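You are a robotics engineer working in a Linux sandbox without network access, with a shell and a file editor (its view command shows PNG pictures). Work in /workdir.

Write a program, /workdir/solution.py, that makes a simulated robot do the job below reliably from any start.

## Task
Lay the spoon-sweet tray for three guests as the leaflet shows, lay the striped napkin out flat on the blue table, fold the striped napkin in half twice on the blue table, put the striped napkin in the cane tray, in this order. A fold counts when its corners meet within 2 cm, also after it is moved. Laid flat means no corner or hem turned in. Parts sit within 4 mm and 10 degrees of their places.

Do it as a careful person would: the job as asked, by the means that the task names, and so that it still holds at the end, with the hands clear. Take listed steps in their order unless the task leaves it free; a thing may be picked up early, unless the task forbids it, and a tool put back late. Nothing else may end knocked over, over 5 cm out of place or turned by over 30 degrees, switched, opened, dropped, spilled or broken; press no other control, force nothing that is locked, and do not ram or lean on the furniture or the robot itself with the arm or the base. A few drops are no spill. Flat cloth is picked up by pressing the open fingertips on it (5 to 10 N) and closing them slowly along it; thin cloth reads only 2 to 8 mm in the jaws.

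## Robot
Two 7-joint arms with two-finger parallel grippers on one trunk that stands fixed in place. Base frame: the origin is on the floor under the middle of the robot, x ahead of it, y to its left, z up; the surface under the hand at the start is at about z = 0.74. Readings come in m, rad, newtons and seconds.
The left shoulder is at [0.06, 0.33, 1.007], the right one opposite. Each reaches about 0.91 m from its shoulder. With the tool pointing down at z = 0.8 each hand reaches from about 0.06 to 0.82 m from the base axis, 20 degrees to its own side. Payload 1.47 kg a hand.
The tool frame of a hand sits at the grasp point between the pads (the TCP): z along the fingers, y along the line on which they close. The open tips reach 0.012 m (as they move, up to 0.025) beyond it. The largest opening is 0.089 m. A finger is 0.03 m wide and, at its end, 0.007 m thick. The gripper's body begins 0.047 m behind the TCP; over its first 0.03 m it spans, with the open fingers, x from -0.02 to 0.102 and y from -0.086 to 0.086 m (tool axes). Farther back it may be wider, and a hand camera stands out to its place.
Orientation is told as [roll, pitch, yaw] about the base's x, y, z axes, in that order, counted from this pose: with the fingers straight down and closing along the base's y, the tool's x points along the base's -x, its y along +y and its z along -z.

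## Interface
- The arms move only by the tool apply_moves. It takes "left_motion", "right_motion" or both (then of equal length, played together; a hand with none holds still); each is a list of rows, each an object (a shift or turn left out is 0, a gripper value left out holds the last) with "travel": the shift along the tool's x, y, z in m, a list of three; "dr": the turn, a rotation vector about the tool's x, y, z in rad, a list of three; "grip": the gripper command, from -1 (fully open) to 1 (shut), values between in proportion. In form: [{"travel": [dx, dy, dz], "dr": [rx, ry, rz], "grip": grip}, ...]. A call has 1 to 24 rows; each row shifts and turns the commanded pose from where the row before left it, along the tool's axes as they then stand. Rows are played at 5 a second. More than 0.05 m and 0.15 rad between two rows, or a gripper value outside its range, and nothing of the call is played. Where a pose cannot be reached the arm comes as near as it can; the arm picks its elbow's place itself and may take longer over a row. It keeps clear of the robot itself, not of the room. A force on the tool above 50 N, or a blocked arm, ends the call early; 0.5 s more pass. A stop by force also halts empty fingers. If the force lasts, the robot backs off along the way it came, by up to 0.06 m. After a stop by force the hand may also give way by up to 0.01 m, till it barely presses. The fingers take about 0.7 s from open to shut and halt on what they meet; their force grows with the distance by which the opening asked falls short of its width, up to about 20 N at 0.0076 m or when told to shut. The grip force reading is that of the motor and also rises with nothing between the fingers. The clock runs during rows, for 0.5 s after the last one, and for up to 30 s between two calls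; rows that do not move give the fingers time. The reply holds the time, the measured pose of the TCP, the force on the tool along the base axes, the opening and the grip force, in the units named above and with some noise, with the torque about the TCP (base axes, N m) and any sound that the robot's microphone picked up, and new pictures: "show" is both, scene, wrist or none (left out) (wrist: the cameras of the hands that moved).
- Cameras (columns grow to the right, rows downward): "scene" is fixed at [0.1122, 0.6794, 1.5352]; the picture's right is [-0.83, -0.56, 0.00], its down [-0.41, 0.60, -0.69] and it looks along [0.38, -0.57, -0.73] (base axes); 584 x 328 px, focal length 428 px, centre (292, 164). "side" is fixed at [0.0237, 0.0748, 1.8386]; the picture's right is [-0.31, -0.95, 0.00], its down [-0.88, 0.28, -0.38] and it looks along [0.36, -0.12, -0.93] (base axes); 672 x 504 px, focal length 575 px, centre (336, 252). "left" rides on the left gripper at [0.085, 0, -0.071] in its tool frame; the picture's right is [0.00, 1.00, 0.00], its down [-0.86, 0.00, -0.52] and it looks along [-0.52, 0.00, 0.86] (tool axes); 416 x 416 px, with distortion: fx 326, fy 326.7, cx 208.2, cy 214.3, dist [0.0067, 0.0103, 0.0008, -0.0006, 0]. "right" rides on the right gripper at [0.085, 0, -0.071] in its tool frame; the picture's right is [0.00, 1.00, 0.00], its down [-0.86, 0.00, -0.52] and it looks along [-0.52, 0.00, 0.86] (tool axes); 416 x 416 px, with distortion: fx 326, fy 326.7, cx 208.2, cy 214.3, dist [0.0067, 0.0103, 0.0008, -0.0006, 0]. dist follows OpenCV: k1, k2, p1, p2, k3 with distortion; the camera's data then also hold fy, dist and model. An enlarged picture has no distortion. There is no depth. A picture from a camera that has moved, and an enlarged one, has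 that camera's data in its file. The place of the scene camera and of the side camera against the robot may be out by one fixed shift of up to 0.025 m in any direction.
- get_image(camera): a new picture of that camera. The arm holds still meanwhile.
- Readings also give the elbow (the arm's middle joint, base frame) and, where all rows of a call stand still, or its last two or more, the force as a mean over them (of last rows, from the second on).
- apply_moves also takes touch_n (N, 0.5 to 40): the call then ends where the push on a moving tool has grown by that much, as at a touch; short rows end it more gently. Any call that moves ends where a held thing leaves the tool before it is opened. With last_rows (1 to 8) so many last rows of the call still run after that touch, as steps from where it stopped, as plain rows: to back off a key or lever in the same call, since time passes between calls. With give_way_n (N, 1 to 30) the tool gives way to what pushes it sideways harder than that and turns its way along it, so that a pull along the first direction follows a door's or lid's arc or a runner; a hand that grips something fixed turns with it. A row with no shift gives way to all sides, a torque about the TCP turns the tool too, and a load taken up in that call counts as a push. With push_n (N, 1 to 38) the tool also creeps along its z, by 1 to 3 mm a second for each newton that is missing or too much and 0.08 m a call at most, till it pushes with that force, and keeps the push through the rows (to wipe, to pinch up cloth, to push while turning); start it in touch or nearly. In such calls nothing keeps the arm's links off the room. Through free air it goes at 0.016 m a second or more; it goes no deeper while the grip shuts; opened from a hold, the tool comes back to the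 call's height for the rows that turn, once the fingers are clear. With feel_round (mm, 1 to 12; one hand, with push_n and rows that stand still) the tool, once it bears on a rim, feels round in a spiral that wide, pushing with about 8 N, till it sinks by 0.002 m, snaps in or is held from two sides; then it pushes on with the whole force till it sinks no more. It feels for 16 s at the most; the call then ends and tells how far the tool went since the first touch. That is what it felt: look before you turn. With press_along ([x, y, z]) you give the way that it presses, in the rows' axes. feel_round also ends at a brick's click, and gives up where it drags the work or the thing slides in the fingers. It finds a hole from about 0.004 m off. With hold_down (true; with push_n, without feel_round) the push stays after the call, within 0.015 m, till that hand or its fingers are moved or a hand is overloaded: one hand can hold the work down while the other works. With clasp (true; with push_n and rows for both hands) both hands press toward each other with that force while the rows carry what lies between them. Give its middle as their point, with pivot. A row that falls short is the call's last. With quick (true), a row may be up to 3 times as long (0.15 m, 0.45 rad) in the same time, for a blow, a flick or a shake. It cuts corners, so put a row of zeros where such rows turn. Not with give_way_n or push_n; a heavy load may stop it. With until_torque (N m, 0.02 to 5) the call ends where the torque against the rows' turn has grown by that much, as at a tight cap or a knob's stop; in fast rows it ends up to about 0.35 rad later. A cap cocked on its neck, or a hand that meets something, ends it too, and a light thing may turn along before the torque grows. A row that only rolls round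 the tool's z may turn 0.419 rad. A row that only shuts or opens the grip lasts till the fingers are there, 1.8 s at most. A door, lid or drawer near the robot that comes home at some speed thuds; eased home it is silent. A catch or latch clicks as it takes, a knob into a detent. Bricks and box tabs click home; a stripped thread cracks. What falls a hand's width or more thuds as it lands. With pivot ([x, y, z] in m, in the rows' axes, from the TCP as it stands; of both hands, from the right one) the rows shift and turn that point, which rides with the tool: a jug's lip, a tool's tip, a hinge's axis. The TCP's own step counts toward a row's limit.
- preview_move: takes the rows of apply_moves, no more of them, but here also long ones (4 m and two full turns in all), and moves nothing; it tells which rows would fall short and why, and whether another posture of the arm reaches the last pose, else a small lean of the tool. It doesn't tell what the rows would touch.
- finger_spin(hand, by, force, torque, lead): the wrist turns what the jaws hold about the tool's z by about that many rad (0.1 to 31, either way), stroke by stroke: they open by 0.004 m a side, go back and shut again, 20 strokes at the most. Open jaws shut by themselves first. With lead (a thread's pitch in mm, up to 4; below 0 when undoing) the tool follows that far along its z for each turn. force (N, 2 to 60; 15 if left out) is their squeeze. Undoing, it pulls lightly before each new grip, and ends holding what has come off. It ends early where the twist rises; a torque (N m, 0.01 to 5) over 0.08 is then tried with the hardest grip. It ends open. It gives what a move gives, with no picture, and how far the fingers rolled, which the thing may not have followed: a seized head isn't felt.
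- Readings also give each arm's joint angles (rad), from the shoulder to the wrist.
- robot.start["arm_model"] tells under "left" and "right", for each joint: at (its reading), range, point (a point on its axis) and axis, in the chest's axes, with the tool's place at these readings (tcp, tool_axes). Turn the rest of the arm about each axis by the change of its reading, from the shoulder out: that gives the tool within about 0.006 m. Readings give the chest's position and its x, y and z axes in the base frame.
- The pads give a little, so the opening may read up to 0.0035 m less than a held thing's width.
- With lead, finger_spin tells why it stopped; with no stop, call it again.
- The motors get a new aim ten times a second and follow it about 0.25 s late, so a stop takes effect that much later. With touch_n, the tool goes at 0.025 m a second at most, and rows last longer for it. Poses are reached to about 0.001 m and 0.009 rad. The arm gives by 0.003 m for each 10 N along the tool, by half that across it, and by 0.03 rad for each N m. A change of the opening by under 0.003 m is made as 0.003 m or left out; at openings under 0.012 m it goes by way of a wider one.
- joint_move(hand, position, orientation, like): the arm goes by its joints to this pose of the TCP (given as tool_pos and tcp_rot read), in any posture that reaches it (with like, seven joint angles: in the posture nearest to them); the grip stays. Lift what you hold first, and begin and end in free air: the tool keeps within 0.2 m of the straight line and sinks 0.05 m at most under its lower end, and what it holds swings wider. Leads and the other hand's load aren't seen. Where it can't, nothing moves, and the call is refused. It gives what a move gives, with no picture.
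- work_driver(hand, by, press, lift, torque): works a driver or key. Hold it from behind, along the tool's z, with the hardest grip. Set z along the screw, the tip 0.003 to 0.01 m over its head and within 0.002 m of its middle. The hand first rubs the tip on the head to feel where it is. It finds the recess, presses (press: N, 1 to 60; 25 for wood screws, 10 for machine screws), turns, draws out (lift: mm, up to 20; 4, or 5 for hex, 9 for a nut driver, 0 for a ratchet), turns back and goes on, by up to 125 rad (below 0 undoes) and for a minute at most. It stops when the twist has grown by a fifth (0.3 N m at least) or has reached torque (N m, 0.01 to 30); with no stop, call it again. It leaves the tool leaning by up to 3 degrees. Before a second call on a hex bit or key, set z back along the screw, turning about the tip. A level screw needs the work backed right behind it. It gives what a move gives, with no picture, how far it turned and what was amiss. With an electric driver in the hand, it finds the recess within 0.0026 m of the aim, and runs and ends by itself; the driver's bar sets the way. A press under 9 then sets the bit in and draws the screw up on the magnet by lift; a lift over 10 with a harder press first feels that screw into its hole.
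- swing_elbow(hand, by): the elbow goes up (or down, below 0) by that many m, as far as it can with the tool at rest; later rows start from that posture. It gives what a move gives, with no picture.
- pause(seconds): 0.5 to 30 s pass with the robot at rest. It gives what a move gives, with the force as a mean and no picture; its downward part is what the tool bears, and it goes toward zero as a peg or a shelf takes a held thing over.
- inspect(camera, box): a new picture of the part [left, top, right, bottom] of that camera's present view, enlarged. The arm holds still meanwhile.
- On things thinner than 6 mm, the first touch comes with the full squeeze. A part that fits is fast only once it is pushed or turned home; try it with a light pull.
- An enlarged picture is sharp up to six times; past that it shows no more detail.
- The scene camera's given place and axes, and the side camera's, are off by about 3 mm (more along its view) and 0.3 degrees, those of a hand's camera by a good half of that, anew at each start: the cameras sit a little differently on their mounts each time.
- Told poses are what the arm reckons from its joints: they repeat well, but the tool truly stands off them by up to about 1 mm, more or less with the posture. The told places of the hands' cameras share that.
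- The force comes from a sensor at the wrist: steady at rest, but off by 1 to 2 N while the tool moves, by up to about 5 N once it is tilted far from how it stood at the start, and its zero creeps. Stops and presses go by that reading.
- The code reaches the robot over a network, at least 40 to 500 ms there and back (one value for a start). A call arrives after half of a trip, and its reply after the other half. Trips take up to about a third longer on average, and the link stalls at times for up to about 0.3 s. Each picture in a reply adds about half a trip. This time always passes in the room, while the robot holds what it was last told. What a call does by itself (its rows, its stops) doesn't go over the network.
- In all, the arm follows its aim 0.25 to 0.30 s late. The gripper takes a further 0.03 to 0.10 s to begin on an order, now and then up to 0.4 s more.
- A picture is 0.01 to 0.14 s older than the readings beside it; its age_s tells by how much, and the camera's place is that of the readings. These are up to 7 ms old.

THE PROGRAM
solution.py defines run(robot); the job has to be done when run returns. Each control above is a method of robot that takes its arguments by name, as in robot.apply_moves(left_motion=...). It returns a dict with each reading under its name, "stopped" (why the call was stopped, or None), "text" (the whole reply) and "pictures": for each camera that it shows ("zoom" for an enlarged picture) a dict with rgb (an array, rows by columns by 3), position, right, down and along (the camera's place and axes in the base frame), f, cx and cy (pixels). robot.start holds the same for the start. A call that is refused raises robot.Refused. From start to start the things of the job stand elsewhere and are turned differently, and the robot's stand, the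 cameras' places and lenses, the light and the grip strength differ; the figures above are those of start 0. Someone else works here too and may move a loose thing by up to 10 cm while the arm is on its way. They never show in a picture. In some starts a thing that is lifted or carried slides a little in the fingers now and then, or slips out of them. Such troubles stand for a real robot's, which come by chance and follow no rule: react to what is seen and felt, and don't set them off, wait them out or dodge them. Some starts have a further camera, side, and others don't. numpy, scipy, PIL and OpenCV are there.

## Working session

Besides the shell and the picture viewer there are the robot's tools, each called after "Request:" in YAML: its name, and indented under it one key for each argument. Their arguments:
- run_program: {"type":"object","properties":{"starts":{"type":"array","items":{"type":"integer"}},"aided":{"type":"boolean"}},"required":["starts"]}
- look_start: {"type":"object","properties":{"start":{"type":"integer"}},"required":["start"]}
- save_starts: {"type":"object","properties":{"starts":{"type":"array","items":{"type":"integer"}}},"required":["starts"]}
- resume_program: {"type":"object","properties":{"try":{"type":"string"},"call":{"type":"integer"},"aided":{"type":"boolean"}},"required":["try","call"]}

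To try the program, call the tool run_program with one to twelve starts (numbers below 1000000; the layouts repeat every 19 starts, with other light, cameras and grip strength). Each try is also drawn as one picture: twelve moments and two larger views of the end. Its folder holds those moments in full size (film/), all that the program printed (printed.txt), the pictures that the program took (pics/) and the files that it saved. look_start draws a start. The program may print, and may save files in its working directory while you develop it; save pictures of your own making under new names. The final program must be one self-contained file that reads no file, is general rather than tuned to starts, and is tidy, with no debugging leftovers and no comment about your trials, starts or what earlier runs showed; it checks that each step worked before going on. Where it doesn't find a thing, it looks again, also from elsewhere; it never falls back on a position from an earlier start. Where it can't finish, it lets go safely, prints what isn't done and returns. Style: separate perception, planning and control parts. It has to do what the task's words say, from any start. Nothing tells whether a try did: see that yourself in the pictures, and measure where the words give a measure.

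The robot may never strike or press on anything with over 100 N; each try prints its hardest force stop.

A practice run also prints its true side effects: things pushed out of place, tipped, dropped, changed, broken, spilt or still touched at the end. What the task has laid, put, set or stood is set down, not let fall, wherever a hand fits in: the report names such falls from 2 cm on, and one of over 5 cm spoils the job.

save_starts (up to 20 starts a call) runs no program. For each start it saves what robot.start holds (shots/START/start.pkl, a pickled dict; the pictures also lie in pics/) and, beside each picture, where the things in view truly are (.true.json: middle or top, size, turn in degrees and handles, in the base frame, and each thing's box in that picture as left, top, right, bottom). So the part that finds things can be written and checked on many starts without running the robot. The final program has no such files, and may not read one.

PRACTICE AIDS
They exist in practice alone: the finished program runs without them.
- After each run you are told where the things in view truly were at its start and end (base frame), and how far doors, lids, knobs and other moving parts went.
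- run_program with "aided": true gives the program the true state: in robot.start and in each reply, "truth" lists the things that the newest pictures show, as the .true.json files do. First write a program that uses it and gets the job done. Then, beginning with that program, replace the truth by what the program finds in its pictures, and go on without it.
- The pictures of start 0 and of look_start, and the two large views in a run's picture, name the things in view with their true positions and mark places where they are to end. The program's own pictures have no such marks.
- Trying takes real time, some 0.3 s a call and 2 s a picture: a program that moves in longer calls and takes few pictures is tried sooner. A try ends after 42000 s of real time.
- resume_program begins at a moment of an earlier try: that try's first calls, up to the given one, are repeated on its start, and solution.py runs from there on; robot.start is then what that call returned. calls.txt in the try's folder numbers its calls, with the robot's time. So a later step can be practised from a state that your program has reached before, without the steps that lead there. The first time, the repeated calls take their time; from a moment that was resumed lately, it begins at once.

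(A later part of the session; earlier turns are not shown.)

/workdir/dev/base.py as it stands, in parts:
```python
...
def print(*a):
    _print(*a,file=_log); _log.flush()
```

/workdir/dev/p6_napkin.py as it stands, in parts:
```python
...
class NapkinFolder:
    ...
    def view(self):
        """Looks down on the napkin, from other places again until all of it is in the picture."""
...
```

Request:
run_program:
  starts: [195,196,197,198,199,200,202,203,204,205,206,207]
  aided: true

```text
start 195: the program ran to its end; ended at 1732 s after 639 calls; force stops 0; side effects: none; picture: runs/034_start195/film.png
truly, at the start (base frame, m): serving tray middle [0.5, 0.162, 0.761], turned -88.0 degrees; guest glass middle [0.548, 0.363, 0.778], turned 13.0 degrees; sweet dish middle [0.247, 0.571, 0.756], turned -149.0 degrees; sweet fork middle [0.229, 0.097, 0.8], turned -84.0 degrees; guest glass middle [0.446, 0.391, 0.778], turned -71.0 degrees; sweet dish middle [0.266, 0.238, 0.756], turned 27.0 degrees; sweet fork middle [0.232, 0.073, 0.8], turned -84.0 degrees; guest glass middle [0.665, 0.523, 0.778], turned -148.0 degrees; sweet dish middle [0.356, 0.393, 0.756], turned -42.0 degrees; sweet fork middle [0.239, 0.05, 0.8], turned -84.0 degrees; fig sweet jar middle [0.368, 0.093, 0.774], turned 10.0 degrees; striped napkin middle [0.443, -0.072, 0.755], its own corners [[0.349, -0.006, 0.741], [0.369, -0.031, 0.741], [0.537, -0.113, 0.741], [0.535, -0.006, 0.741]], 31% lying open; blue table top [0.555, 0.05, 0.74], turned 90.0 degrees; cane tray top [0.367, -0.377, 0.745], turned 111.0 degrees; fork block middle [0.234, 0.074, 0.757], turned -84.0 degrees
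truly, at the end (base frame, m): serving tray middle [0.5, 0.162, 0.761], turned -88.0 degrees; guest glass middle [0.537, 0.138, 0.786], turned -35.0 degrees; sweet dish middle [0.462, 0.266, 0.764], turned 112.0 degrees; sweet fork middle [0.467, 0.086, 0.808], turned -89.0 degrees; guest glass middle [0.535, 0.204, 0.786], turned -138.0 degrees; sweet dish middle [0.468, 0.136, 0.764], turned 8.0 degrees; sweet fork middle [0.468, 0.037, 0.808], turned -88.0 degrees; guest glass middle [0.532, 0.268, 0.786], turned 134.0 degrees; sweet dish middle [0.465, 0.2, 0.764], turned -100.0 degrees; sweet fork middle [0.466, 0.061, 0.808], turned -88.0 degrees; fig sweet jar middle [0.54, 0.062, 0.782], turned 8.0 degrees; striped napkin middle [0.421, -0.212, 0.747], its own corners [[0.31, -0.293, 0.753], [0.538, -0.309, 0.746], [0.515, -0.057, 0.744], [0.266, -0.153, 0.741]], 67% lying open; blue table top [0.555, 0.05, 0.74], turned 90.0 degrees; cane tray top [0.366, -0.377, 0.745], turned 111.0 degrees; cane tray middle [0.366, -0.377, 0.751], turned -69.0 degrees

start 196: the program ran to its end; ended at 1502 s after 650 calls; force stops 0; side effects: none; picture: runs/034_start196/film.png
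truly, at the start (base frame, m): serving tray middle [0.587, 0.133, 0.761], turned 97.0 degrees; guest glass middle [0.51, 0.386, 0.778], turned 24.0 degrees; sweet dish middle [0.587, 0.474, 0.756], turned -128.0 degrees; sweet fork middle [0.392, 0.166, 0.8], turned -74.0 degrees; guest glass middle [0.688, 0.409, 0.778], turned 110.0 degrees; sweet dish middle [0.481, 0.522, 0.756], turned 177.0 degrees; sweet fork middle [0.398, 0.143, 0.8], turned -74.0 degrees; guest glass middle [0.674, 0.534, 0.778], turned 107.0 degrees; sweet dish middle [0.405, 0.371, 0.756], turned 119.0 degrees; sweet fork middle [0.41, 0.121, 0.8], turned -74.0 degrees; fig sweet jar middle [0.358, -0.063, 0.774], turned -71.0 degrees; striped napkin middle [0.524, -0.186, 0.754], its own corners [[0.444, -0.099, 0.741], [0.47, -0.148, 0.741], [0.616, -0.259, 0.741], [0.63, -0.158, 0.741]], 31% lying open; blue table top [0.705, 0.0, 0.74], turned 90.0 degrees; cane tray top [0.61, -0.466, 0.745], turned 111.0 degrees; fork block middle [0.401, 0.143, 0.757], turned -74.0 degrees
truly, at the end (base frame, m): serving tray middle [0.587, 0.134, 0.761], turned 97.0 degrees; guest glass middle [0.548, 0.153, 0.786], turned -20.0 degrees; sweet dish middle [0.626, 0.096, 0.764], turned 175.0 degrees; sweet fork middle [0.606, 0.26, 0.808], turned 107.0 degrees; guest glass middle [0.557, 0.089, 0.786], turned 53.0 degrees; sweet dish middle [0.634, 0.032, 0.764], turned 110.0 degrees; sweet fork middle [0.613, 0.213, 0.808], turned -83.0 degrees; guest glass middle [0.565, 0.024, 0.786], turned 33.0 degrees; sweet dish middle [0.618, 0.161, 0.764], turned 71.0 degrees; sweet fork middle [0.609, 0.236, 0.808], turned -83.0 degrees; fig sweet jar middle [0.537, 0.227, 0.782], turned -33.0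 degrees; striped napkin middle [0.489, -0.146, 0.744], its own corners [[0.403, -0.278, 0.741], [0.605, -0.253, 0.747], [0.614, -0.01, 0.756], [0.365, -0.038, 0.744]], 81% lying open; blue table top [0.705, 0.0, 0.74], turned 90.0 degrees; cane tray top [0.611, -0.466, 0.745], turned 111.0 degrees

start 197: the program ran to its end; ended at 1921 s after 912 calls; force stops 0; side effects: ss napkin on the floor; picture: runs/034_start197/film.png
truly, at the start (base frame, m): serving tray middle [0.59, 0.126, 0.761], turned -176.0 degrees; guest glass middle [0.709, 0.383, 0.778], turned 109.0 degrees; sweet dish middle [0.377, 0.187, 0.756], turned -134.0 degrees; sweet fork middle [0.383, 0.074, 0.8], turned -92.0 degrees; guest glass middle [0.629, 0.423, 0.778], turned 74.0 degrees; sweet dish middle [0.421, 0.289, 0.756], turned -155.0 degrees; sweet fork middle [0.382, 0.05, 0.8], turned -92.0 degrees; guest glass middle [0.513, 0.368, 0.778], turned 163.0 degrees; sweet dish middle [0.415, 0.507, 0.756], turned -98.0 degrees; sweet fork middle [0.387, 0.026, 0.8], turned -92.0 degrees; fig sweet jar middle [0.395, -0.078, 0.774], turned 94.0 degrees; striped napkin middle [0.574, -0.196, 0.755], its own corners [[0.484, -0.122, 0.743], [0.498, -0.165, 0.741], [0.663, -0.242, 0.741], [0.672, -0.146, 0.741]], 31% lying open; blue table top [0.705, 0.0, 0.74], turned 90.0 degrees; cane tray top [0.516, -0.434, 0.745], turned 68.0 degrees; fork block middle [0.385, 0.05, 0.757], turned -92.0 degrees; cane tray middle [0.516, -0.434, 0.751], turned -112.0 degrees
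truly, at the end (base frame, m): serving tray middle [0.584, 0.123, 0.761], turned -177.0 degrees; guest glass middle [0.626, 0.091, 0.786], turned 84.0 degrees; sweet dish middle [0.558, 0.157, 0.764], turned -145.0 degrees; sweet fork middle [0.48, 0.157, 0.808], turned -176.0 degrees; guest glass middle [0.692, 0.095, 0.786], turned 43.0 degrees; sweet dish middle [0.623, 0.16, 0.764], turned 180.0 degrees; sweet fork middle [0.504, 0.159, 0.808], turned 4.0 degrees; guest glass middle [0.562, 0.087, 0.786], turned 132.0 degrees; sweet dish middle [0.686, 0.165, 0.764], turned -158.0 degrees; sweet fork middle [0.461, 0.156, 0.808], turned 3.0 degrees; fig sweet jar middle [0.488, 0.081, 0.782], turned 112.0 degrees; striped napkin middle [0.306, 0.45, 0.011], its own corners [[0.347, 0.353, 0.004], [0.353, 0.389, 0.022], [0.338, 0.59, 0.001], [0.387, 0.415, 0.021]], 29% lying open; blue table top [0.705, 0.0, 0.74], turned 90.0 degrees

start 198: the program ran to its end; ended at 1426 s after 682 calls; force stops 0; side effects: none; picture: runs/034_start198/film.png
truly, at the start (base frame, m): serving tray middle [0.651, 0.208, 0.761], turned 82.0 degrees; guest glass middle [0.498, 0.275, 0.778], turned -64.0 degrees; sweet dish middle [0.383, 0.398, 0.756], turned -40.0 degrees; sweet fork middle [0.391, 0.26, 0.8], turned -105.0 degrees; guest glass middle [0.53, 0.426, 0.778], turned 120.0 degrees; sweet dish middle [0.522, 0.55, 0.756], turned -108.0 degrees; sweet fork middle [0.385, 0.236, 0.8], turned -105.0 degrees; guest glass middle [0.625, 0.441, 0.778], turned -11.0 degrees; sweet dish middle [0.485, 0.098, 0.756], turned -71.0 degrees; sweet fork middle [0.384, 0.212, 0.8], turned -105.0 degrees; fig sweet jar middle [0.729, 0.46,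 0.774], turned -23.0 degrees; striped napkin middle [0.568, -0.094, 0.754], its own corners [[0.496, 0.002, 0.741], [0.505, -0.051, 0.741], [0.653, -0.157, 0.741], [0.675, -0.054, 0.741]], 32% lying open; blue table top [0.705, 0.1, 0.74], turned 90.0 degrees; cane tray top [0.46, -0.329, 0.745], turned 80.0 degrees; cane tray middle [0.46, -0.329, 0.751], turned -100.0 degrees; fork block middle [0.388, 0.236, 0.757], turned -105.0 degrees
truly, at the end (base frame, m): serving tray middle [0.651, 0.208, 0.761], turned 82.0 degrees; guest glass middle [0.619, 0.237, 0.786], turned -112.0 degrees; sweet dish middle [0.678, 0.162, 0.764], turned -107.0 degrees; sweet fork middle [0.7, 0.301, 0.808], turned -97.0 degrees; guest glass middle [0.602, 0.109, 0.786], turned 45.0 degrees; sweet dish middle [0.671, 0.098, 0.764], turned 169.0 degrees; sweet fork middle [0.704, 0.324, 0.808], turned 82.0 degrees; guest glass middle [0.609, 0.173, 0.786], turned -88.0 degrees; sweet dish middle [0.687, 0.227, 0.764], turned -100.0 degrees; sweet fork middle [0.696, 0.278, 0.808], turned 81.0 degrees; fig sweet jar middle [0.628, 0.311, 0.782], turned -36.0 degrees; striped napkin middle [0.495, -0.063, 0.753], its own corners [[0.475, -0.123, 0.741], [0.419, -0.075, 0.741], [0.429, 0.048, 0.741], [0.549, -0.099, 0.741]], 31% lying open; blue table top [0.705, 0.1, 0.74], turned 90.0 degrees; cane tray top [0.459, -0.328, 0.745], turned 80.0 degrees

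start 199: the program ran to its end; ended at 2404 s after 1268 calls; force stops 0; side effects: none; picture: runs/034_start199/film.png
truly, at the start (base frame, m): serving tray middle [0.475, 0.11, 0.761], turned 83.0 degrees; guest glass middle [0.462, 0.503, 0.778], turned -168.0 degrees; sweet dish middle [0.505, 0.406, 0.756], turned -30.0 degrees; sweet fork middle [0.335, 0.031, 0.8], turned -97.0 degrees; guest glass middle [0.293, 0.155, 0.778], turned 68.0 degrees; sweet dish middle [0.29, 0.471, 0.756], turned 27.0 degrees; sweet fork middle [0.333, 0.007, 0.8], turned -97.0 degrees; guest glass middle [0.613, 0.295, 0.778], turned -95.0 degrees; sweet dish middle [0.257, 0.045, 0.756], turned -92.0 degrees; sweet fork middle [0.335, -0.017, 0.8], turned -97.0 degrees; fig sweet jar middle [0.344, 0.361, 0.774], turned -122.0 degrees; striped napkin middle [0.466, -0.163, 0.755], its own corners [[0.364, -0.108, 0.741], [0.402, -0.15, 0.741], [0.569, -0.194, 0.741], [0.53, -0.083, 0.741]], 31% lying open; blue table top [0.555, 0.0, 0.74], turned 90.0 degrees; cane tray top [0.455, -0.472, 0.745], turned 126.0 degrees; cane tray middle [0.455, -0.472, 0.751], turned -54.0 degrees; fork block middle [0.335, 0.007, 0.757], turned -97.0 degrees
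truly, at the end (base frame, m): serving tray middle [0.475, 0.11, 0.761], turned 83.0 degrees; guest glass middle [0.427, 0.011, 0.786], turned 103.0 degrees; sweet dish middle [0.505, 0.068, 0.764], turned -133.0 degrees; sweet fork middle [0.524, 0.205, 0.808], turned 83.0 degrees; guest glass middle [0.443, 0.14, 0.786], turned 53.0 degrees; sweet dish middle [0.497, 0.003, 0.765], turned -66.0 degrees; sweet fork middle [0.52, 0.18, 0.808], turned -97.0 degrees; guest glass middle [0.434, 0.076, 0.786], turned -157.0 degrees; sweet dish middle [0.512, 0.131, 0.764], turned -74.0 degrees; sweet fork middle [0.526, 0.228, 0.808], turned -97.0 degrees; fig sweet jar middle [0.451, 0.216, 0.782], turned -143.0 degrees; striped napkin middle [0.475, -0.221, 0.747], its own corners [[0.565, -0.364, 0.741], [0.478, -0.313, 0.743], [0.416, -0.122, 0.743], [0.36, -0.249, 0.766]], 46% lying open; blue table top [0.555, 0.0, 0.74], turned 90.0 degrees; cane tray top [0.452, -0.473, 0.745], turned 126.0 degrees; cane tray middle [0.452, -0.473, 0.751], turned -54.0 degrees

start 200: the program ran to its end; ended at 2031 s after 877 calls; force stops 0; side effects: none; picture: runs/034_start200/film.png
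truly, at the start (base frame, m): serving tray middle [0.49, 0.172, 0.761], turned 93.0 degrees; guest glass middle [0.345, 0.267, 0.778], turned -20.0 degrees; sweet dish middle [0.253, 0.487, 0.756], turned -87.0 degrees; sweet fork middle [0.326, 0.16, 0.8], turned -77.0 degrees; guest glass middle [0.366, 0.458, 0.778], turned -129.0 degrees; sweet dish middle [0.245, 0.258, 0.756], turned 72.0 degrees; sweet fork middle [0.332, 0.136, 0.8], turned -77.0 degrees; guest glass middle [0.669, 0.42, 0.778], turned 86.0 degrees; sweet dish middle [0.242, -0.049, 0.756], turned 64.0 degrees; sweet fork middle [0.342, 0.114, 0.8], turned -77.0 degrees; fig sweet jar middle [0.339, -0.063, 0.774], turned 80.0 degrees; striped napkin middle [0.462, -0.177, 0.755], its own corners [[0.355, -0.131, 0.741], [0.386, -0.174, 0.741], [0.557, -0.199, 0.741], [0.511, -0.081, 0.741]], 32% lying open; blue table top [0.555, 0.0, 0.74], turned 90.0 degrees; cane tray top [0.312, -0.42, 0.745], turned 85.0 degrees; fork block middle [0.334, 0.137, 0.757], turned -77.0 degrees; cane tray middle [0.312, -0.42, 0.751], turned -95.0 degrees
truly, at the end (base frame, m): serving tray middle [0.49, 0.172, 0.761], turned 93.0 degrees; guest glass middle [0.453, 0.195, 0.786], turned -47.0 degrees; sweet dish middle [0.532, 0.068, 0.764], turned -175.0 degrees; sweet fork middle [0.52, 0.296, 0.808], turned 93.0 degrees; guest glass middle [0.46, 0.064, 0.786], turned 155.0 degrees; sweet dish middle [0.523, 0.197, 0.764], turned 123.0 degrees; sweet fork middle [0.523, 0.248, 0.808], turned -87.0 degrees; guest glass middle [0.457, 0.129, 0.786], turned 18.0 degrees; sweet dish middle [0.525, 0.133, 0.764], turned 82.0 degrees; sweet fork middle [0.522, 0.272, 0.808], turned -87.0 degrees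; fig sweet jar middle [0.448, 0.268, 0.782], turned 128.0 degrees; striped napkin middle [0.417, -0.25, 0.746], its own corners [[0.458, -0.095, 0.741], [0.533, -0.327, 0.744], [0.471, -0.31, 0.76], [0.353, -0.156, 0.75]], 56% lying open; blue table top [0.555, 0.0, 0.74], turned 90.0 degrees; cane tray top [0.312, -0.42, 0.745], turned 85.0 degrees; cane tray middle [0.312, -0.42, 0.751], turned -95.0 degrees

start 202: the program ran to its end; ended at 1860 s after 680 calls; force stops 0; side effects: none; picture: runs/034_start202/film.png
truly, at the start (base frame, m): serving tray middle [0.576, 0.188, 0.761], turned -91.0 degrees; guest glass middle [0.485, 0.5, 0.778], turned 63.0 degrees; sweet dish middle [0.655, 0.618, 0.756], turned 164.0 degrees; sweet fork middle [0.331, 0.151, 0.8], turned -97.0 degrees; guest glass middle [0.347, 0.513, 0.778], turned -124.0 degrees; sweet dish middle [0.445, 0.378, 0.756], turned -93.0 degrees; sweet fork middle [0.328, 0.127, 0.8], turned -97.0 degrees; guest glass middle [0.449, 0.246, 0.778], turned 61.0 degrees; sweet dish middle [0.355, 0.366, 0.756], turned 163.0 degrees; sweet fork middle [0.33, 0.103, 0.8], turned -97.0 degrees; fig sweet jar middle [0.441, 0.144, 0.774], turned -108.0 degrees; striped napkin middle [0.508, -0.041, 0.756], its own corners [[0.399, 0.0, 0.741], [0.44, -0.036, 0.741], [0.592, -0.049, 0.741], [0.527, 0.047, 0.769]], 33% lying open; blue table top [0.655, 0.1, 0.74], turned 90.0 degrees; cane tray top [0.416, -0.315, 0.745], turned 100.0 degrees; fork block middle [0.331, 0.127, 0.757], turned -97.0 degrees; cane tray middle [0.416, -0.315, 0.751], turned -80.0 degrees
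truly, at the end (base frame, m): serving tray middle [0.572, 0.21, 0.761], turned -95.0 degrees; guest glass middle [0.612, 0.245, 0.786], turned -24.0 degrees; sweet dish middle [0.549, 0.316, 0.764], turned 82.0 degrees; sweet fork middle [0.523, 0.115, 0.808], turned 85.0 degrees; guest glass middle [0.619, 0.309, 0.786], turned 140.0 degrees; sweet dish middle [0.536, 0.186, 0.764], turned -154.0 degrees; sweet fork middle [0.521, 0.094, 0.808], turned -96.0 degrees; guest glass middle [0.605, 0.181, 0.786], turned 23.0 degrees; sweet dish middle [0.541, 0.252, 0.764], turned 103.0 degrees; sweet fork middle [0.525, 0.139, 0.808], turned -95.0 degrees; fig sweet jar middle [0.598, 0.105, 0.782], turned -109.0 degrees; striped napkin middle [0.411, -0.103, 0.75], its own corners [[0.483, -0.101, 0.741], [0.413, -0.068, 0.741], [0.468, -0.207, 0.756], [0.332, -0.13, 0.742]], 29% lying open; blue table top [0.655, 0.1, 0.74], turned 90.0 degrees; cane tray top [0.416, -0.313, 0.745], turned 100.0 degrees

start 203: the program ran to its end; ended at 1873 s after 812 calls; force stops 0; side effects: none; picture: runs/034_start203/film.png
truly, at the start (base frame, m): serving tray middle [0.46, 0.054, 0.761], turned -85.0 degrees; guest glass middle [0.29, 0.212, 0.778], turned -11.0 degrees; sweet dish middle [0.356, 0.381, 0.756], turned 0.0 degrees; sweet fork middle [0.235, -0.066, 0.8], turned -67.0 degrees; guest glass middle [0.612, 0.421, 0.778], turned -18.0 degrees; sweet dish middle [0.515, 0.477, 0.756], turned 86.0 degrees; sweet fork middle [0.244, -0.088, 0.8], turned -67.0 degrees; guest glass middle [0.473, 0.35, 0.778], turned 53.0 degrees; sweet dish middle [0.299, 0.076, 0.756], turned 1.0 degrees; sweet fork middle [0.258, -0.109, 0.8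], turned -67.0 degrees; fig sweet jar middle [0.387, 0.279, 0.774], turned -122.0 degrees; striped napkin middle [0.386, -0.23, 0.754], its own corners [[0.285, -0.172, 0.742], [0.305, -0.214, 0.741], [0.479, -0.256, 0.741], [0.47, -0.152, 0.741]], 31% lying open; blue table top [0.555, -0.05, 0.74], turned 90.0 degrees; fork block middle [0.246, -0.087, 0.757], turned -67.0 degrees; leaflet middle [0.751, 0.151, 0.873], turned -88.0 degrees; cane tray middle [0.404, -0.491, 0.751], turned -124.0 degrees
truly, at the end (base frame, m): serving tray middle [0.458, 0.067, 0.761], turned -87.0 degrees; guest glass middle [0.497, 0.043, 0.786], turned -22.0 degrees; sweet dish middle [0.356, 0.381, 0.756], turned 0.0 degrees; sweet fork middle [0.235, -0.066, 0.8], turned -67.0 degrees; guest glass middle [0.493, 0.108, 0.786], turned -84.0 degrees; sweet dish middle [0.515, 0.477, 0.756], turned 86.0 degrees; sweet fork middle [0.244, -0.088, 0.8], turned -67.0 degrees; guest glass middle [0.404, 0.39, 0.762], turned -162.0 degrees; sweet dish middle [0.299, 0.076, 0.756], turned 1.0 degrees; sweet fork middle [0.258, -0.109, 0.8], turned -67.0 degrees; fig sweet jar middle [0.501, -0.032, 0.782], turned -154.0 degrees; striped napkin middle [0.355, -0.298, 0.745], its own corners [[0.46, -0.408, 0.745], [0.313, -0.42, 0.743], [0.252, -0.18, 0.741], [0.469, -0.167, 0.742]], 68% lying open; blue table top [0.555, -0.05, 0.74], turned 90.0 degrees; cane tray top [0.401, -0.487, 0.745], turned 55.0 degrees; cane tray middle [0.401, -0.487, 0.751], turned -125.0 degrees

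start 204: the program ran to its end; ended at 1465 s after 625 calls; force stops 0; side effects: none; picture: runs/034_start204/film.png
truly, at the start (base frame, m): serving tray middle [0.49, 0.22, 0.761], turned -82.0 degrees; guest glass middle [0.334, 0.264, 0.778], turned 159.0 degrees; sweet dish middle [0.371, 0.656, 0.756], turned -76.0 degrees; sweet fork middle [0.226, 0.169, 0.8], turned -67.0 degrees; guest glass middle [0.384, 0.421, 0.778], turned -19.0 degrees; sweet dish middle [0.293, 0.362, 0.756], turned 50.0 degrees; sweet fork middle [0.236, 0.147, 0.8], turned -67.0 degrees; guest glass middle [0.479, 0.512, 0.778], turned -142.0 degrees; sweet dish middle [0.255, 0.276, 0.756], turned -90.0 degrees; sweet fork middle [0.25, 0.127, 0.8], turned -67.0 degrees; fig sweet jar middle [0.352, 0.046, 0.774], turned 79.0 degrees; striped napkin middle [0.408, -0.04, 0.755], its own corners [[0.292, -0.006, 0.747], [0.336, -0.038, 0.741], [0.518, -0.048, 0.741], [0.461, 0.059, 0.741]], 33% lying open; blue table top [0.555, 0.1, 0.74], turned 90.0 degrees; cane tray top [0.317, -0.27, 0.745], turned 84.0 degrees; fork block middle [0.238, 0.148, 0.757], turned -67.0 degrees; cane tray middle [0.317, -0.27, 0.751], turned -96.0 degrees
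truly, at the end (base frame, m): serving tray middle [0.489, 0.222, 0.761], turned -82.0 degrees; guest glass middle [0.529, 0.203, 0.786], turned 138.0 degrees; sweet dish middle [0.441, 0.321, 0.764], turned -163.0 degrees; sweet fork middle [0.465, 0.143, 0.808], turned -81.0 degrees; guest glass middle [0.519, 0.267, 0.786], turned -104.0 degrees; sweet dish middle [0.451, 0.258, 0.764], turned -83.0 degrees; sweet fork middle [0.471, 0.095, 0.808], turned -82.0 degrees; guest glass middle [0.51, 0.331, 0.786], turned 140.0 degrees; sweet dish middle [0.46, 0.192, 0.764], turned -102.0 degrees; sweet fork middle [0.469, 0.119, 0.808], turned -82.0 degrees; fig sweet jar middle [0.541, 0.128, 0.782], turned 102.0 degrees; striped napkin middle [0.493, -0.091, 0.744], its own corners [[0.432, -0.226, 0.747], [0.645, -0.184, 0.749], [0.589, 0.073, 0.741], [0.363, -0.016, 0.741]], 85% lying open; blue table top [0.555, 0.1, 0.74], turned 90.0 degrees; cane tray top [0.319, -0.269, 0.745], turned 83.0 degrees

start 205: the program ran to its end; ended at 1650 s after 871 calls; force stops 0; side effects: none; picture: runs/034_start205/film.png
truly, at the start (base frame, m): serving tray middle [0.658, 0.056, 0.761], turned -92.0 degrees; guest glass middle [0.807, 0.348, 0.778], turned -80.0 degrees; sweet dish middle [0.54, 0.336, 0.756], turned 100.0 degrees; sweet fork middle [0.41, 0.04, 0.8], turned -93.0 degrees; guest glass middle [0.536, 0.435, 0.778], turned 32.0 degrees; sweet dish middle [0.484, 0.044, 0.756], turned 100.0 degrees; sweet fork middle [0.408, 0.016, 0.8], turned -93.0 degrees; guest glass middle [0.484, 0.209, 0.778], turned -150.0 degrees; sweet dish middle [0.387, 0.223, 0.756], turned 50.0 degrees; sweet fork middle [0.413, -0.008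, 0.8], turned -93.0 degrees; fig sweet jar middle [0.619, 0.304, 0.774], turned 93.0 degrees; striped napkin middle [0.548, -0.224, 0.755], its own corners [[0.434, -0.187, 0.741], [0.478, -0.226, 0.741], [0.643, -0.229, 0.741], [0.606, -0.13, 0.741]], 31% lying open; blue table top [0.705, -0.05, 0.74], turned 90.0 degrees; cane tray top [0.56, -0.462, 0.745], turned 94.0 degrees; fork block middle [0.411, 0.016, 0.757], turned -93.0 degrees
truly, at the end (base frame, m): serving tray middle [0.659, 0.056, 0.761], turned -92.0 degrees; guest glass middle [0.697, 0.095, 0.786], turned -139.0 degrees; sweet dish middle [0.627, 0.099, 0.764], turned 49.0 degrees; sweet fork middle [0.618, -0.041, 0.808], turned -92.0 degrees; guest glass middle [0.7, 0.161, 0.786], turned -45.0 degrees; sweet dish middle [0.624, 0.034, 0.764], turned 73.0 degrees; guest glass middle [0.692, 0.031, 0.786], turned 119.0 degrees; sweet dish middle [0.63, 0.164, 0.764], turned 18.0 degrees; sweet fork middle [0.621, -0.065, 0.808], turned 88.0 degrees; fig sweet jar middle [0.691, -0.044, 0.782], turned 122.0 degrees; striped napkin middle [0.505, -0.198, 0.743], its own corners [[0.608, -0.308, 0.741], [0.366, -0.188, 0.741], [0.355, -0.205, 0.751], [0.604, -0.307, 0.75]], 50% lying open; blue table top [0.705, -0.05, 0.74], turned 90.0 degrees; cane tray top [0.563, -0.463, 0.745], turned 94.0 degrees

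start 206: the program ran to its end; ended at 1633 s after 638 calls; force stops 0; side effects: none; picture: runs/034_start206/film.png
truly, at the start (base frame, m): serving tray middle [0.589, 0.185, 0.761], turned -93.0 degrees; guest glass middle [0.452, 0.304, 0.778], turned 138.0 degrees; sweet dish middle [0.39, 0.423, 0.756], turned 8.0 degrees; sweet fork middle [0.329, 0.05, 0.8], turned -51.0 degrees; guest glass middle [0.692, 0.42, 0.778], turned 90.0 degrees; sweet dish middle [0.332, 0.333, 0.756], turned -60.0 degrees; sweet fork middle [0.344, 0.031, 0.8], turned -51.0 degrees; guest glass middle [0.484, 0.423, 0.778], turned -129.0 degrees; sweet dish middle [0.371, 0.182, 0.756], turned -125.0 degrees; sweet fork middle [0.364, 0.016, 0.8], turned -51.0 degrees; fig sweet jar middle [0.46, 0.071, 0.774], turned 23.0 degrees; striped napkin middle [0.529, -0.149, 0.756], its own corners [[0.44, -0.086, 0.741], [0.468, -0.131, 0.741], [0.629, -0.192, 0.741], [0.577, -0.061, 0.741]], 31% lying open; blue table top [0.655, 0.05, 0.74], turned 90.0 degrees; cane tray top [0.508, -0.385, 0.745], turned 120.0 degrees; fork block middle [0.346, 0.033, 0.757], turned -51.0 degrees
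truly, at the end (base frame, m): serving tray middle [0.589, 0.185, 0.761], turned -93.0 degrees; guest glass middle [0.625, 0.16, 0.786], turned 95.0 degrees; sweet dish middle [0.561, 0.292, 0.764], turned -61.0 degrees; sweet fork middle [0.55, 0.112, 0.808], turned -92.0 degrees; guest glass middle [0.628, 0.223, 0.786], turned 18.0 degrees; sweet dish middle [0.559, 0.227, 0.764], turned -113.0 degrees; sweet fork middle [0.543, 0.065, 0.808], turned -93.0 degrees; guest glass middle [0.631, 0.289, 0.786], turned 158.0 degrees; sweet dish middle [0.556, 0.162, 0.764], turned -152.0 degrees; sweet fork middle [0.548, 0.089, 0.808], turned -104.0 degrees; fig sweet jar middle [0.62, 0.083, 0.782], turned 35.0 degrees; striped napkin middle [0.466, -0.194, 0.745], its own corners [[0.604, -0.294, 0.758], [0.393, -0.34, 0.759], [0.307, -0.115, 0.75], [0.551, -0.034, 0.742]], 82% lying open; blue table top [0.655, 0.05, 0.74], turned 90.0 degrees; cane tray top [0.508, -0.386, 0.745], turned 120.0 degrees

start 207: the program ran to its end; ended at 1328 s after 582 calls; force stops 0; side effects: none; picture: runs/034_start207/film.png
truly, at the start (base frame, m): serving tray middle [0.507, 0.156, 0.761], turned -95.0 degrees; guest glass middle [0.638, 0.519, 0.778], turned -131.0 degrees; sweet dish middle [0.284, 0.322, 0.756], turned -142.0 degrees; sweet fork middle [0.256, 0.06, 0.8], turned -107.0 degrees; guest glass middle [0.552, 0.442, 0.778], turned 3.0 degrees; sweet dish middle [0.427, 0.437, 0.756], turned -121.0 degrees; sweet fork middle [0.249, 0.037, 0.8], turned -107.0 degrees; guest glass middle [0.383, 0.543, 0.778], turned 5.0 degrees; sweet dish middle [0.269, 0.227, 0.756], turned 175.0 degrees; sweet fork middle [0.247, 0.013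, 0.8], turned -107.0 degrees; fig sweet jar middle [0.368, 0.13, 0.774], turned 1.0 degrees; striped napkin middle [0.403, -0.171, 0.755], its own corners [[0.322, -0.084, 0.741], [0.347, -0.138, 0.741], [0.49, -0.233, 0.741], [0.5, -0.122, 0.741]], 31% lying open; blue table top [0.555, 0.0, 0.74], turned 90.0 degrees; cane tray top [0.396, -0.445, 0.745], turned 76.0 degrees; leaflet middle [0.745, 0.095, 0.873], turned -90.0 degrees; fork block middle [0.251, 0.036, 0.757], turned -107.0 degrees
truly, at the end (base frame, m): serving tray middle [0.507, 0.156, 0.761], turned -95.0 degrees; guest glass middle [0.547, 0.194, 0.786], turned 152.0 degrees; sweet dish middle [0.477, 0.2, 0.764], turned -167.0 degrees; sweet fork middle [0.462, 0.061, 0.808], turned 85.0 degrees; guest glass middle [0.542, 0.129, 0.786], turned -62.0 degrees; sweet dish middle [0.483, 0.265, 0.764], turned 169.0 degrees; sweet fork middle [0.461, 0.036, 0.808], turned -95.0 degrees; guest glass middle [0.551, 0.258, 0.786], turned -96.0 degrees; sweet dish middle [0.471, 0.134, 0.764], turned 150.0 degrees; sweet fork middle [0.465, 0.085, 0.808], turned -95.0 degrees; fig sweet jar middle [0.534, 0.053, 0.782], turned 6.0 degrees; striped napkin middle [0.427, -0.254, 0.744], its own corners [[0.241, -0.201, 0.741], [0.477, -0.105, 0.753], [0.607, -0.323, 0.741], [0.399, -0.337, 0.742]], 85% lying open; blue table top [0.555, 0.0, 0.74], turned 90.0 degrees; cane tray top [0.394, -0.448, 0.745], turned 77.0 degrees; cane tray middle [0.394, -0.448, 0.751], turned -103.0 degrees
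```

```bash
cd /workdir; python3 dev/cl.py '034*'
```

```text
195 | #292 34 tug 2.4 | #303 42 2.4/8.8 | #325 77 2.4/2.0 | #346 103d9 2.0/2.4 | #366 105d7 FOLD() 36/7:2.0/2.0 | #383 53e3[141,283]d7 FOLD() 4/12:2.0/3.2 | #408 28E13[145,150]d9 STOW 8.0 F2.4 xcanetray | #436 35 L2.4/8.0 | #456 50 2.4/8.0 | #478 75 2.4/2.4 | #499 103d6 FOLD() 4/7:2.0/2.0 | #516 52e19[143,284]d6 FOLD() 36/12:4.0/2.4 | #544 32E85[166,180]d19 tug L2.0 | #555 35 HI A3.6 | #567 33 HI 2.0 | #579 38 HI I2.8 | #591 40 F4.4/9.2 | #608 57 2.4/2.0 t:short t:short !the napkin is not laid flat and folded

196 | #300 34 tug 2.3 | #311 35 tug L3.5 | #325 37 A2.3/2.0 | #343 55 2.0/2.0 | #361 87d7 4.7/2.0 | #383 100d11 2.0/2.0 | #400 104d15 WIPE | #408 103d4 FOLD() 4/7:4.3/2.0 | #428 54e8[143,281]d4 FOLD() 4/12:2.3/2.3 | #453 27E13[141,143]d4 STOW 4.3 DONE F3.1 | #485 26 L4.7/1.6 | #507 34 2.0/2.3 | #527 45 2.3/2.0 | #547 45 L8.6/2.7 | #566 45 A2.0/2.3 | #583 61 2.0/8.6 | #603 88d19 2.3/2.0 | #623 92d17 0.0/2.3 xmissit !the napkin is not laid flat and folded

197 | #456 32 tug 4.7 | #470 35 tug L3.9 | #484 35 A2.7/2.3 | #506 65 9.0/2.3 | #526 91d7 4.3/2.0 | #546 98d18 WIPE | #555 100d9 0.0/2.3 xmissit | #576 101d9 2.0/2.0 | #593 99d11 2.3/2.3 | #613 102d7 FOLD() 44/7:10.9/2.0 !the napkin is not to be seen in full

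198 | #342 34 tug 2.9 | #353 46 1.9/2.4 | #371 86d6 1.9/1.9 | #388 103d7 FOLD() 36/7:1.9/1.9 | #408 54e14[143,285]d11 FOLD() 36/18:1.9/1.6 | #432 33 L4.5/1.9 | #452 28 A0.8/2.4 | #469 51 1.9/8.3 | #486 96d19 WIPE | #494 98d14 WIPE | #502 97d14 FLIP 1.9/1.9 | #519 61 1.9/5.1 | #539 62 L4.0/4.5 | #561 58 A0.8/1.9 | #578 103d8 1.9/1.9 | #596 104d8 FOLD() 44/7:1.9/1.9 | #613 54e22[143,280]d3 FOLD() 44/12:3.2/2.4 | #638 28E28[143,144]d4 STOW 4.5 DONE F3.2 !the napkin is not laid flat and folded

199 | #919 33 tug 2.4 | #930 36 tug L1.3 | #942 29 A8.8/2.0 | #962 67 2.0/2.0 | #979 95d23 WIPE | #990 102d11 2.0/2.4 | #1009 101d9 2.0/2.0 | #1026 103d9 FOLD() 44/7:2.0/2.0 | #1043 52e40[141,284]d6 FOLD() 4/18:1.5/8.4 | #1069 27E39[143,147]d9 STOW 4.8 DONE F9.2 | #1101 44 L2.8/6.0 | #1123 61 2.0/2.0 | #1140 100d12 WIPE | #1148 100d10 2.0/2.0 | #1165 101d10 FOLD() 4/7:2.0/2.0 | #1182 51e11[143,280]d9 FOLD() 4/12:1.5/3.2 | #1206 28E26[143,148]d8 STOW 5.2 DONE F10.4 | #1238 35 L8.8/4.3 !the napkin is not laid flat and folded

200 | #523 34 tug 1.9 | #534 38 L1.9/3.3 | #559 45 2.2/2.2 | #579 82 1.5/2.2 | #599 91d23 2.2/8.9 | #619 102d6 2.2/1.9 t:short t:short | #640 104d4 FOLD() 36/7:1.9/2.2 | #660 53e15[141,286]d6 FOLD() 36/18:3.3/2.2 | #686 28E31[143,148]d8 STOW 6.7 DONE F5.9 | #718 25E23[137,147]d13 HI L0.7 | #730 32 9.2/7.8 | #749 48 2.2/3.0 | #770 69 1.9/3.0 | #790 86d15 2.2/3.7 | #812 99d21 WIPE | #820 102d13 WIPE | #828 102d12 FLIP 1.9/2.2 | #847 61 2.2/1.9 !the napkin is not laid flat and folded

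202 | #300 34 tug 3.1 | #311 45 2.4/3.1 | #332 71 2.4/2.0 | #353 100d7 2.4/2.4 | #373 103d4 FOLD() 36/7:2.4/2.4 | #394 53e8[143,280]d6 FOLD() 4/12:3.1/3.1 | #421 27E12[142,142]d5 STOW 9.9 DONE F10.9 | #452 38 L2.4/2.4 | #472 43 A2.4/1.7 | #492 53 0.7/2.4 | #513 50 L2.4/2.4 | #535 48 A2.7/2.4 | #556 96d15 WIPE | #564 99d6 FOLD() 36/7:2.0/2.0 | #582 52e30[140,282]d6 FOLD() 44/12:2.7/1.7 | #606 28E20[146,148]d16 STOW 11.2 DONE F10.9 | #637 46 HI 2.4 | #652 37 I2.0/1.7 !the napkin is not laid flat and folded

203 !a glass is not in its pocket: it is not to | #497 33 tug 2.0 | #508 34 tug L2.0 | #519 34 A5.2/4.0 | #539 56 1.6/2.0 | #558 102d4 FOLD() 4/7:2.0/1.6 | #575 52e20[141,281]d18 L2.0/2.0 | #593 103d8 2.0/2.3 | #612 103d14 WIPE | #620 103d13 WIPE | #628 103d8 tug 0.0 xmissit | #643 103d6 tug 0.0 xmissit | #660 103d7 tug 0.0 xmissit | #677 102d10 2.0/2.3 | #698 97d6 2.0/2.3 | #717 92d6 2.0/3.2 | #739 91d8 3.6/9.2 | #761 90d10 2.0/2.3 | #780 87d12 2.0/2.3 !the napkin is not laid flat and folded

204 | #306 36 tug 2.5 | #318 40 L2.0/10.1 | #336 65 10.1/2.0 | #356 94d3 2.0/2.0 | #373 102d7 FOLD() 36/7:2.0/2.0 | #391 53e11[143,283]d8 FOLD() 4/18:2.0/2.0 | #415 36 L2.0/0.0 xmissit | #431 36 A3.1/2.5 | #450 38 HI 2.0 | #462 41 I3.1/2.0 | #480 33 F2.8/1.7 | #498 49 2.0/6.7 | #515 67 2.0/10.4 | #533 92d18 2.0/2.0 | #553 102d12 WIPE | #561 103d12 FLIP 2.0/2.5 | #577 62 4.8/2.0 | #597 94d11 0.0/2.0 xmissit !the napkin is not laid flat and folded

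205 | #560 33 tug 2.0 | #571 44 2.0/2.3 | #590 77 2.0/7.5 | #609 89d6 1.7/2.0 | #630 103d16 WIPE | #639 104d16 FLIP 2.0/2.0 | #655 65 3.2/2.0 | #672 67 L4.9/2.0 | #694 67 A2.9/2.0 | #712 92d14 2.3/2.0 | #730 95d8 2.0/2.0 | #748 102d9 2.0/2.0 | #765 102d11 2.0/2.0 | #782 100d11 FOLD() 4/7:3.5/2.0 | #800 49e44[140,281]d8 L2.0/2.3 | #817 57 2.0/1.7 | #836 97d14 WIPE | #844 103d11 FOLD() 36/7:2.0/2.0 !the napkin is not folded twice

206 | #305 34 tug 2.5 | #316 45 2.8/1.9 | #338 69 2.5/2.5 | #358 93d14 2.5/1.9 | #381 99d26 WIPE | #389 95d23 2.5/2.5 | #414 101d6 FOLD() 44/7:10.9/1.9 | #432 53e16[141,287]d8 FOLD() 4/18:1.9/1.9 | #456 28 STOW 3.1 F3.1 xcanetray | #488 33 L1.9/2.5 | #508 64 8.4/1.9 | #525 95d21 WIPE | #533 95d23 WIPE | #541 95d23 FLIP 2.5/6.8 | #560 61 4.7/2.8 | #580 69 10.5/3.1 | #600 77 2.8/1.9 | #620 102d18 WIPE !the napkin is not laid flat and folded

207 | #299 34 tug 2.3 | #310 34 tug L2.1 | #321 28 HI A3.1 | #336 48 2.9/2.1 | #353 72 3.1/2.1 | #371 71 L2.3/2.3 | #392 65 A2.3/2.1 | #409 59 HI 2.3 | #421 44 I0.0/10.9 xmissit | #435 47 HI F2.9 | #448 36 HI L2.1 | #460 34 HI A3.1 | #475 36 2.9/2.1 | #497 49 3.9/2.3 | #515 96d16 WIPE | #523 100d15 FLIP 2.1/3.1 | #542 60 3.6/1.6 t:short t:short t:short | #564 100d19 WIPE !the napkin is not laid flat and folded
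```

```bash
cd /workdir; cat > dev/t28.py <<'E'
# fold stages: corners relative to the held line: (along the line from its middle, ahead, down) in mm
import sys,re,glob,ast,numpy as np
F=int(sys.argv[2])
for d in sorted(glob.glob('/workdir/runs/'+sys.argv[1])):
    on=False; C0=None
    for l in open(d+'/log.txt'):
        m=re.match(r'  #\d+ pic right look<view.*?(\[\[.*\]\])',l)
        if m:
            C0=np.array(ast.literal_eval(m[1]))
            if on:
                D=sorted(np.linalg.norm(a-b) for i,a in enumerate(C0) for b in C0[:i]); print('    R', 'E%.0f'%(1000*D[-1]) if F==2 else 'e%.0f %.0f'%(1000*D[0],1000*D[1]), l.split()[0]); on=False
        if l.startswith('FOLD'):
            on=(float(re.search(r' s([\d.]+)',l)[1])<0.2)==(F==2); pre=C0
        if on and l.startswith('PINCH'): print(d[-3:],re.search(r'opening=([\d.]+), push=(\d+)',l).groups(),*l.split()[1:3])
        if on and l.startswith('STAGE'):
            w=l.split(None,3); x=ast.literal_eval(w[3])
            if x['C'] is None: continue
            T=np.array(x['tips']); C=np.array(x['C']); a=(T[0]-T[1])[:2]; s=np.linalg.norm(a); a/=s; b=np.array([a[1],-a[0]]); mid=T.mean(0)
            rel=lambda C:np.c_[(C[:,:2]-mid[:2])@a,(C[:,:2]-mid[:2])@b,mid[2]-C[:,2]]*1000
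            if w[1]=='P':
                R0=rel(pre); order=np.lexsort((R0[:,0]*(F==1)+R0[:,2]*(F==2),R0[:,1]>0)); print('    0 s%.0f'%(s*1000),*['%4.0f %4.0f    |'%tuple(r[:2]) for r in R0[order]])
            R=rel(C)[order]; D=sorted(np.linalg.norm(p-q) for i,p in enumerate(C) for q in C[:i])
            print('%5s     '%w[1],*['%4.0f %4.0f %3.0f|'%tuple(r) for r in R],('E%.0f'%(1000*D[-1]) if F==2 else 'e%.0f %.0f'%(1000*D[0],1000*D[1])) if w[1]!='P' else '')
E
python3 dev/t28.py '034*' 2
```

```text
195 ('0.04', '12') l2.0 r3.2
    0 s128  -65 -139    |  -66 -137    |  -59  138    |  -62  137    |
    P       -60 -123   0|  -60 -119  -1|  -58  123  -1|  -62  124   0| 
    H       -61  -11 126|  -57  -19 122|  -57    6 124|  -58    6 127| E25
  std       -61 -125   7|  -57 -123   4|  -57 -111   7|  -51 -124   6| E15
    H       -63  -11 126|  -58  -16 122|  -57    3 123|  -58    1 127| E19
 long       -62 -125   7|  -58 -123   4|  -56 -114   6|  -50 -125   6| E13
    R E13 #408
195 ('0.036', '12') l4.0 r2.4
    0 s125  -70 -139    |  -53 -130    |  -44  136    |  -59  135    |
    P       -67 -122   0|  -53 -123   0|  -44  128  -2|  -58  122  -8| 
    H       -63   -7 126|  -10   -6 133|  -24   48 133|  -54   12 125| E67
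  std       -65 -121   8|   -3 -153   1|  -19 -129   8|  -57 -118   8| E70
    H       -66  -17 123|   -3   -2 132|  -20   51 128|  -57    4 124| E83
 long       -65 -123   8|   11 -160   8|  -16 -127   7|  -63 -118   8| E85
    R E85 #544
196 ('0.04', '12') l2.3 r2.3
    0 s128   64 -136    |   61 -144    |   71  134    |   65  132    |
    P        68 -116  -5|   66 -124  -3|   71  121  -2|   65  122   0| 
    H        67  -17 117|   65  -12 125|   71   24 118|   61   18 124| E41
 long        73 -111  -2|   76 -116  -2|   80 -105   7|   70 -113   1| E15
    H        68  -13 117|   67   -7 125|   70   19 118|   62   10 125| E32
 edge        73 -112  -2|   75 -117  -2|   77 -107   7|   69 -115   2| E14
    R E13 #453
198 ('0.036', '18') l1.9 r1.6
    0 s128   70 -137    |   59 -147    |   63  130    |   61  125    |
    P        69 -117  -4|   62 -128   0|   60  121  -3|   57  119   0| 
    H        63    6 121|   38   -9 140|   60    6 119|  -67   64 135| E143
 long        64 -120   7|   35 -131 -12|   62 -113   7|  -71 -104   8| E136
    H        65   -5 121|   39   13 130|   61   -0 122|  -71   65 135| E153
  std        67 -118   7|   38 -122  -2|   66 -113   7|  -71  -96   7| E140
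    R E141 #432
198 ('0.044', '12') l3.2 r2.4
    0 s128   68 -140    |   57 -141    |   58  116    |   67  133    |
    P        72 -118  -2|   63 -119  -2|   63   98 -16|   73  114  -5| 
    H        71  -16 115|   63   -7 116|   52   40  92|   64   32 113| E63
 edge        68 -118   2|   62 -119   2|   69 -110   7|   66 -118   4| E12
    H        69  -18 121|   60  -11 121|   61   25 114|   69   -4 122| E44
 long        69 -122   2|   63 -119   3|   54  -99   9|   69 -120   6| E28
    R E28 #638
199 ('0.04', '18') l1.5 r8.4
    0 s125  -54 -118    |  -69 -141    |  -61  140    |  -59  135    |
    P       -49  -99 -28|  -64 -124   0|  -63  125  -7|  -61  125   0| 
    H       -48  -31 110|  -59  -17 128|  -61   26 121|  -54   11 128| E59
 long       -46 -102 -23|  -65 -125   2|  -65 -113   8|  -54 -125   3| E39
    H       -48  -26 110|  -60  -12 127|  -62   25 120|  -57   15 127| E53
  std       -44 -103 -24|  -64 -126   1|  -63 -115   8|  -55 -124   3| E40
    R E39 #1069
199 ('0.04', '12') l1.5 r3.2
    0 s125  -67 -137    |  -60 -134    |  -47  135    |  -57  135    |
    P       -64 -122  -4|  -59 -120  -2|  -49  122  -2|  -58  121  -0| 
    H       -62   -9 124|  -55   -7 120|  -52   17 123|  -56   15 120| E28
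 long       -59 -123 -17|  -59 -110 -13|  -53 -120   7|  -62 -110   6| E27
    H       -62   -2 124|  -54   -0 120|  -55   23 122|  -56   23 119| E26
  std       -59 -124 -16|  -59 -110 -12|  -55 -122   8|  -62 -109   6| E26
    R E26 #1206
200 ('0.036', '18') l3.3 r2.2
    0 s127  -70 -141    |  -70 -135    |  -61  140    |  -61  125    |
    P       -68 -122   0|  -68 -119   0|  -64  126  -3|  -64  111  -1| 
    H       -69  -12 122|  -63    2 127|  -62   15 127|  -60   14 118| E28
  std       -70 -123   5|  -69 -123   6|  -71 -118   6|  -71 -106   6| E17
    H       -67  -14 124|  -57    2 133|  -63   13 128|  -62   13 117| E28
 long       -69 -122   4|  -65 -129   7|  -71 -117   6|  -73 -101   4| E29
    R E31 #686
202 ('0.04', '12') l3.1 r3.1
    0 s128  -65 -137    |  -65 -138    |  -68  132    |  -65  136    |
    P       -67 -118  -1|  -68 -118   0|  -70  117  -5|  -67  123   0| 
    H       -73   -2 116|  -67   -1 126|  -74   19 119|  -68   15 127| E23
 long       -73 -118   2|  -72 -123   5|  -77 -109   8|  -70 -125   6| E18
    H       -75   -2 116|  -67    1 128|  -75   21 119|  -70   18 128| E24
 edge       -73 -116   2|  -72 -122   5|  -76 -113   8|  -70 -123   6| E12
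    R E12 #421
202 ('0.044', '12') l2.7 r1.7
    0 s124   62 -144    |   62 -132    |   68  133    |   46  118    |
    P        66 -121   0|   66 -109  -1|   63  115 -21|   46  108   0| 
    H        75   -1 123|   82  -11 101|   71   38 114|   55    1 122| E52
  std        75 -122   7|   80 -104   4|   75 -105   7|   64 -118   6| E22
    H        74    0 124|   82   -6 100|   75   25 118|   57    3 122| E37
 long        75 -122   7|   81 -103   4|   73 -107   8|   64 -116   7| E21
    R E20 #606
204 ('0.04', '18') l2.0 r2.0
    0 s122  -57 -135    |  -53 -144    |  -63  131    |  -62  130    |
    P       -60 -116  -5|  -59 -125  -0|  -56  116  -4|  -56  119  -0| 
    H       -63  -23 117|  -41  -26 132|  -58    4 121|   38   58 132| E130
 long       -66 -119   3|  -40 -150   3|  -58 -116   7|   47 -130   7| E114
    H       -62  -25 118|  -39  -18 132|  -58    1 122|   89  -14 132| E152
  std       -65 -120   3|  -34 -154   3|  -60 -112   7|   75 -164   7| E147
    R E147 #415
206 ('0.04', '18') l1.9 r1.9
    0 s119  -61 -138    |  -56 -146    |  -58  137    |  -62  122    |
    P       -64 -116  -3|  -60 -127  -1|  -54  125 -11|  -57  120  -0| 
    H       -60  -11 121|   41  -32 174|  -61   -0 124|   39   49 132| E118
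 long       -64 -118   7|   43 -173   5|  -78 -102   7|   46 -122   7| E140
    H       -61  -13 121|   45   37 138|  -60    9 124|   54   83 130| E151
 edge       -56 -118   7|   68 -107   6|  -47 -118   7|   28  -31  -7| E124
    R E128 #456
```

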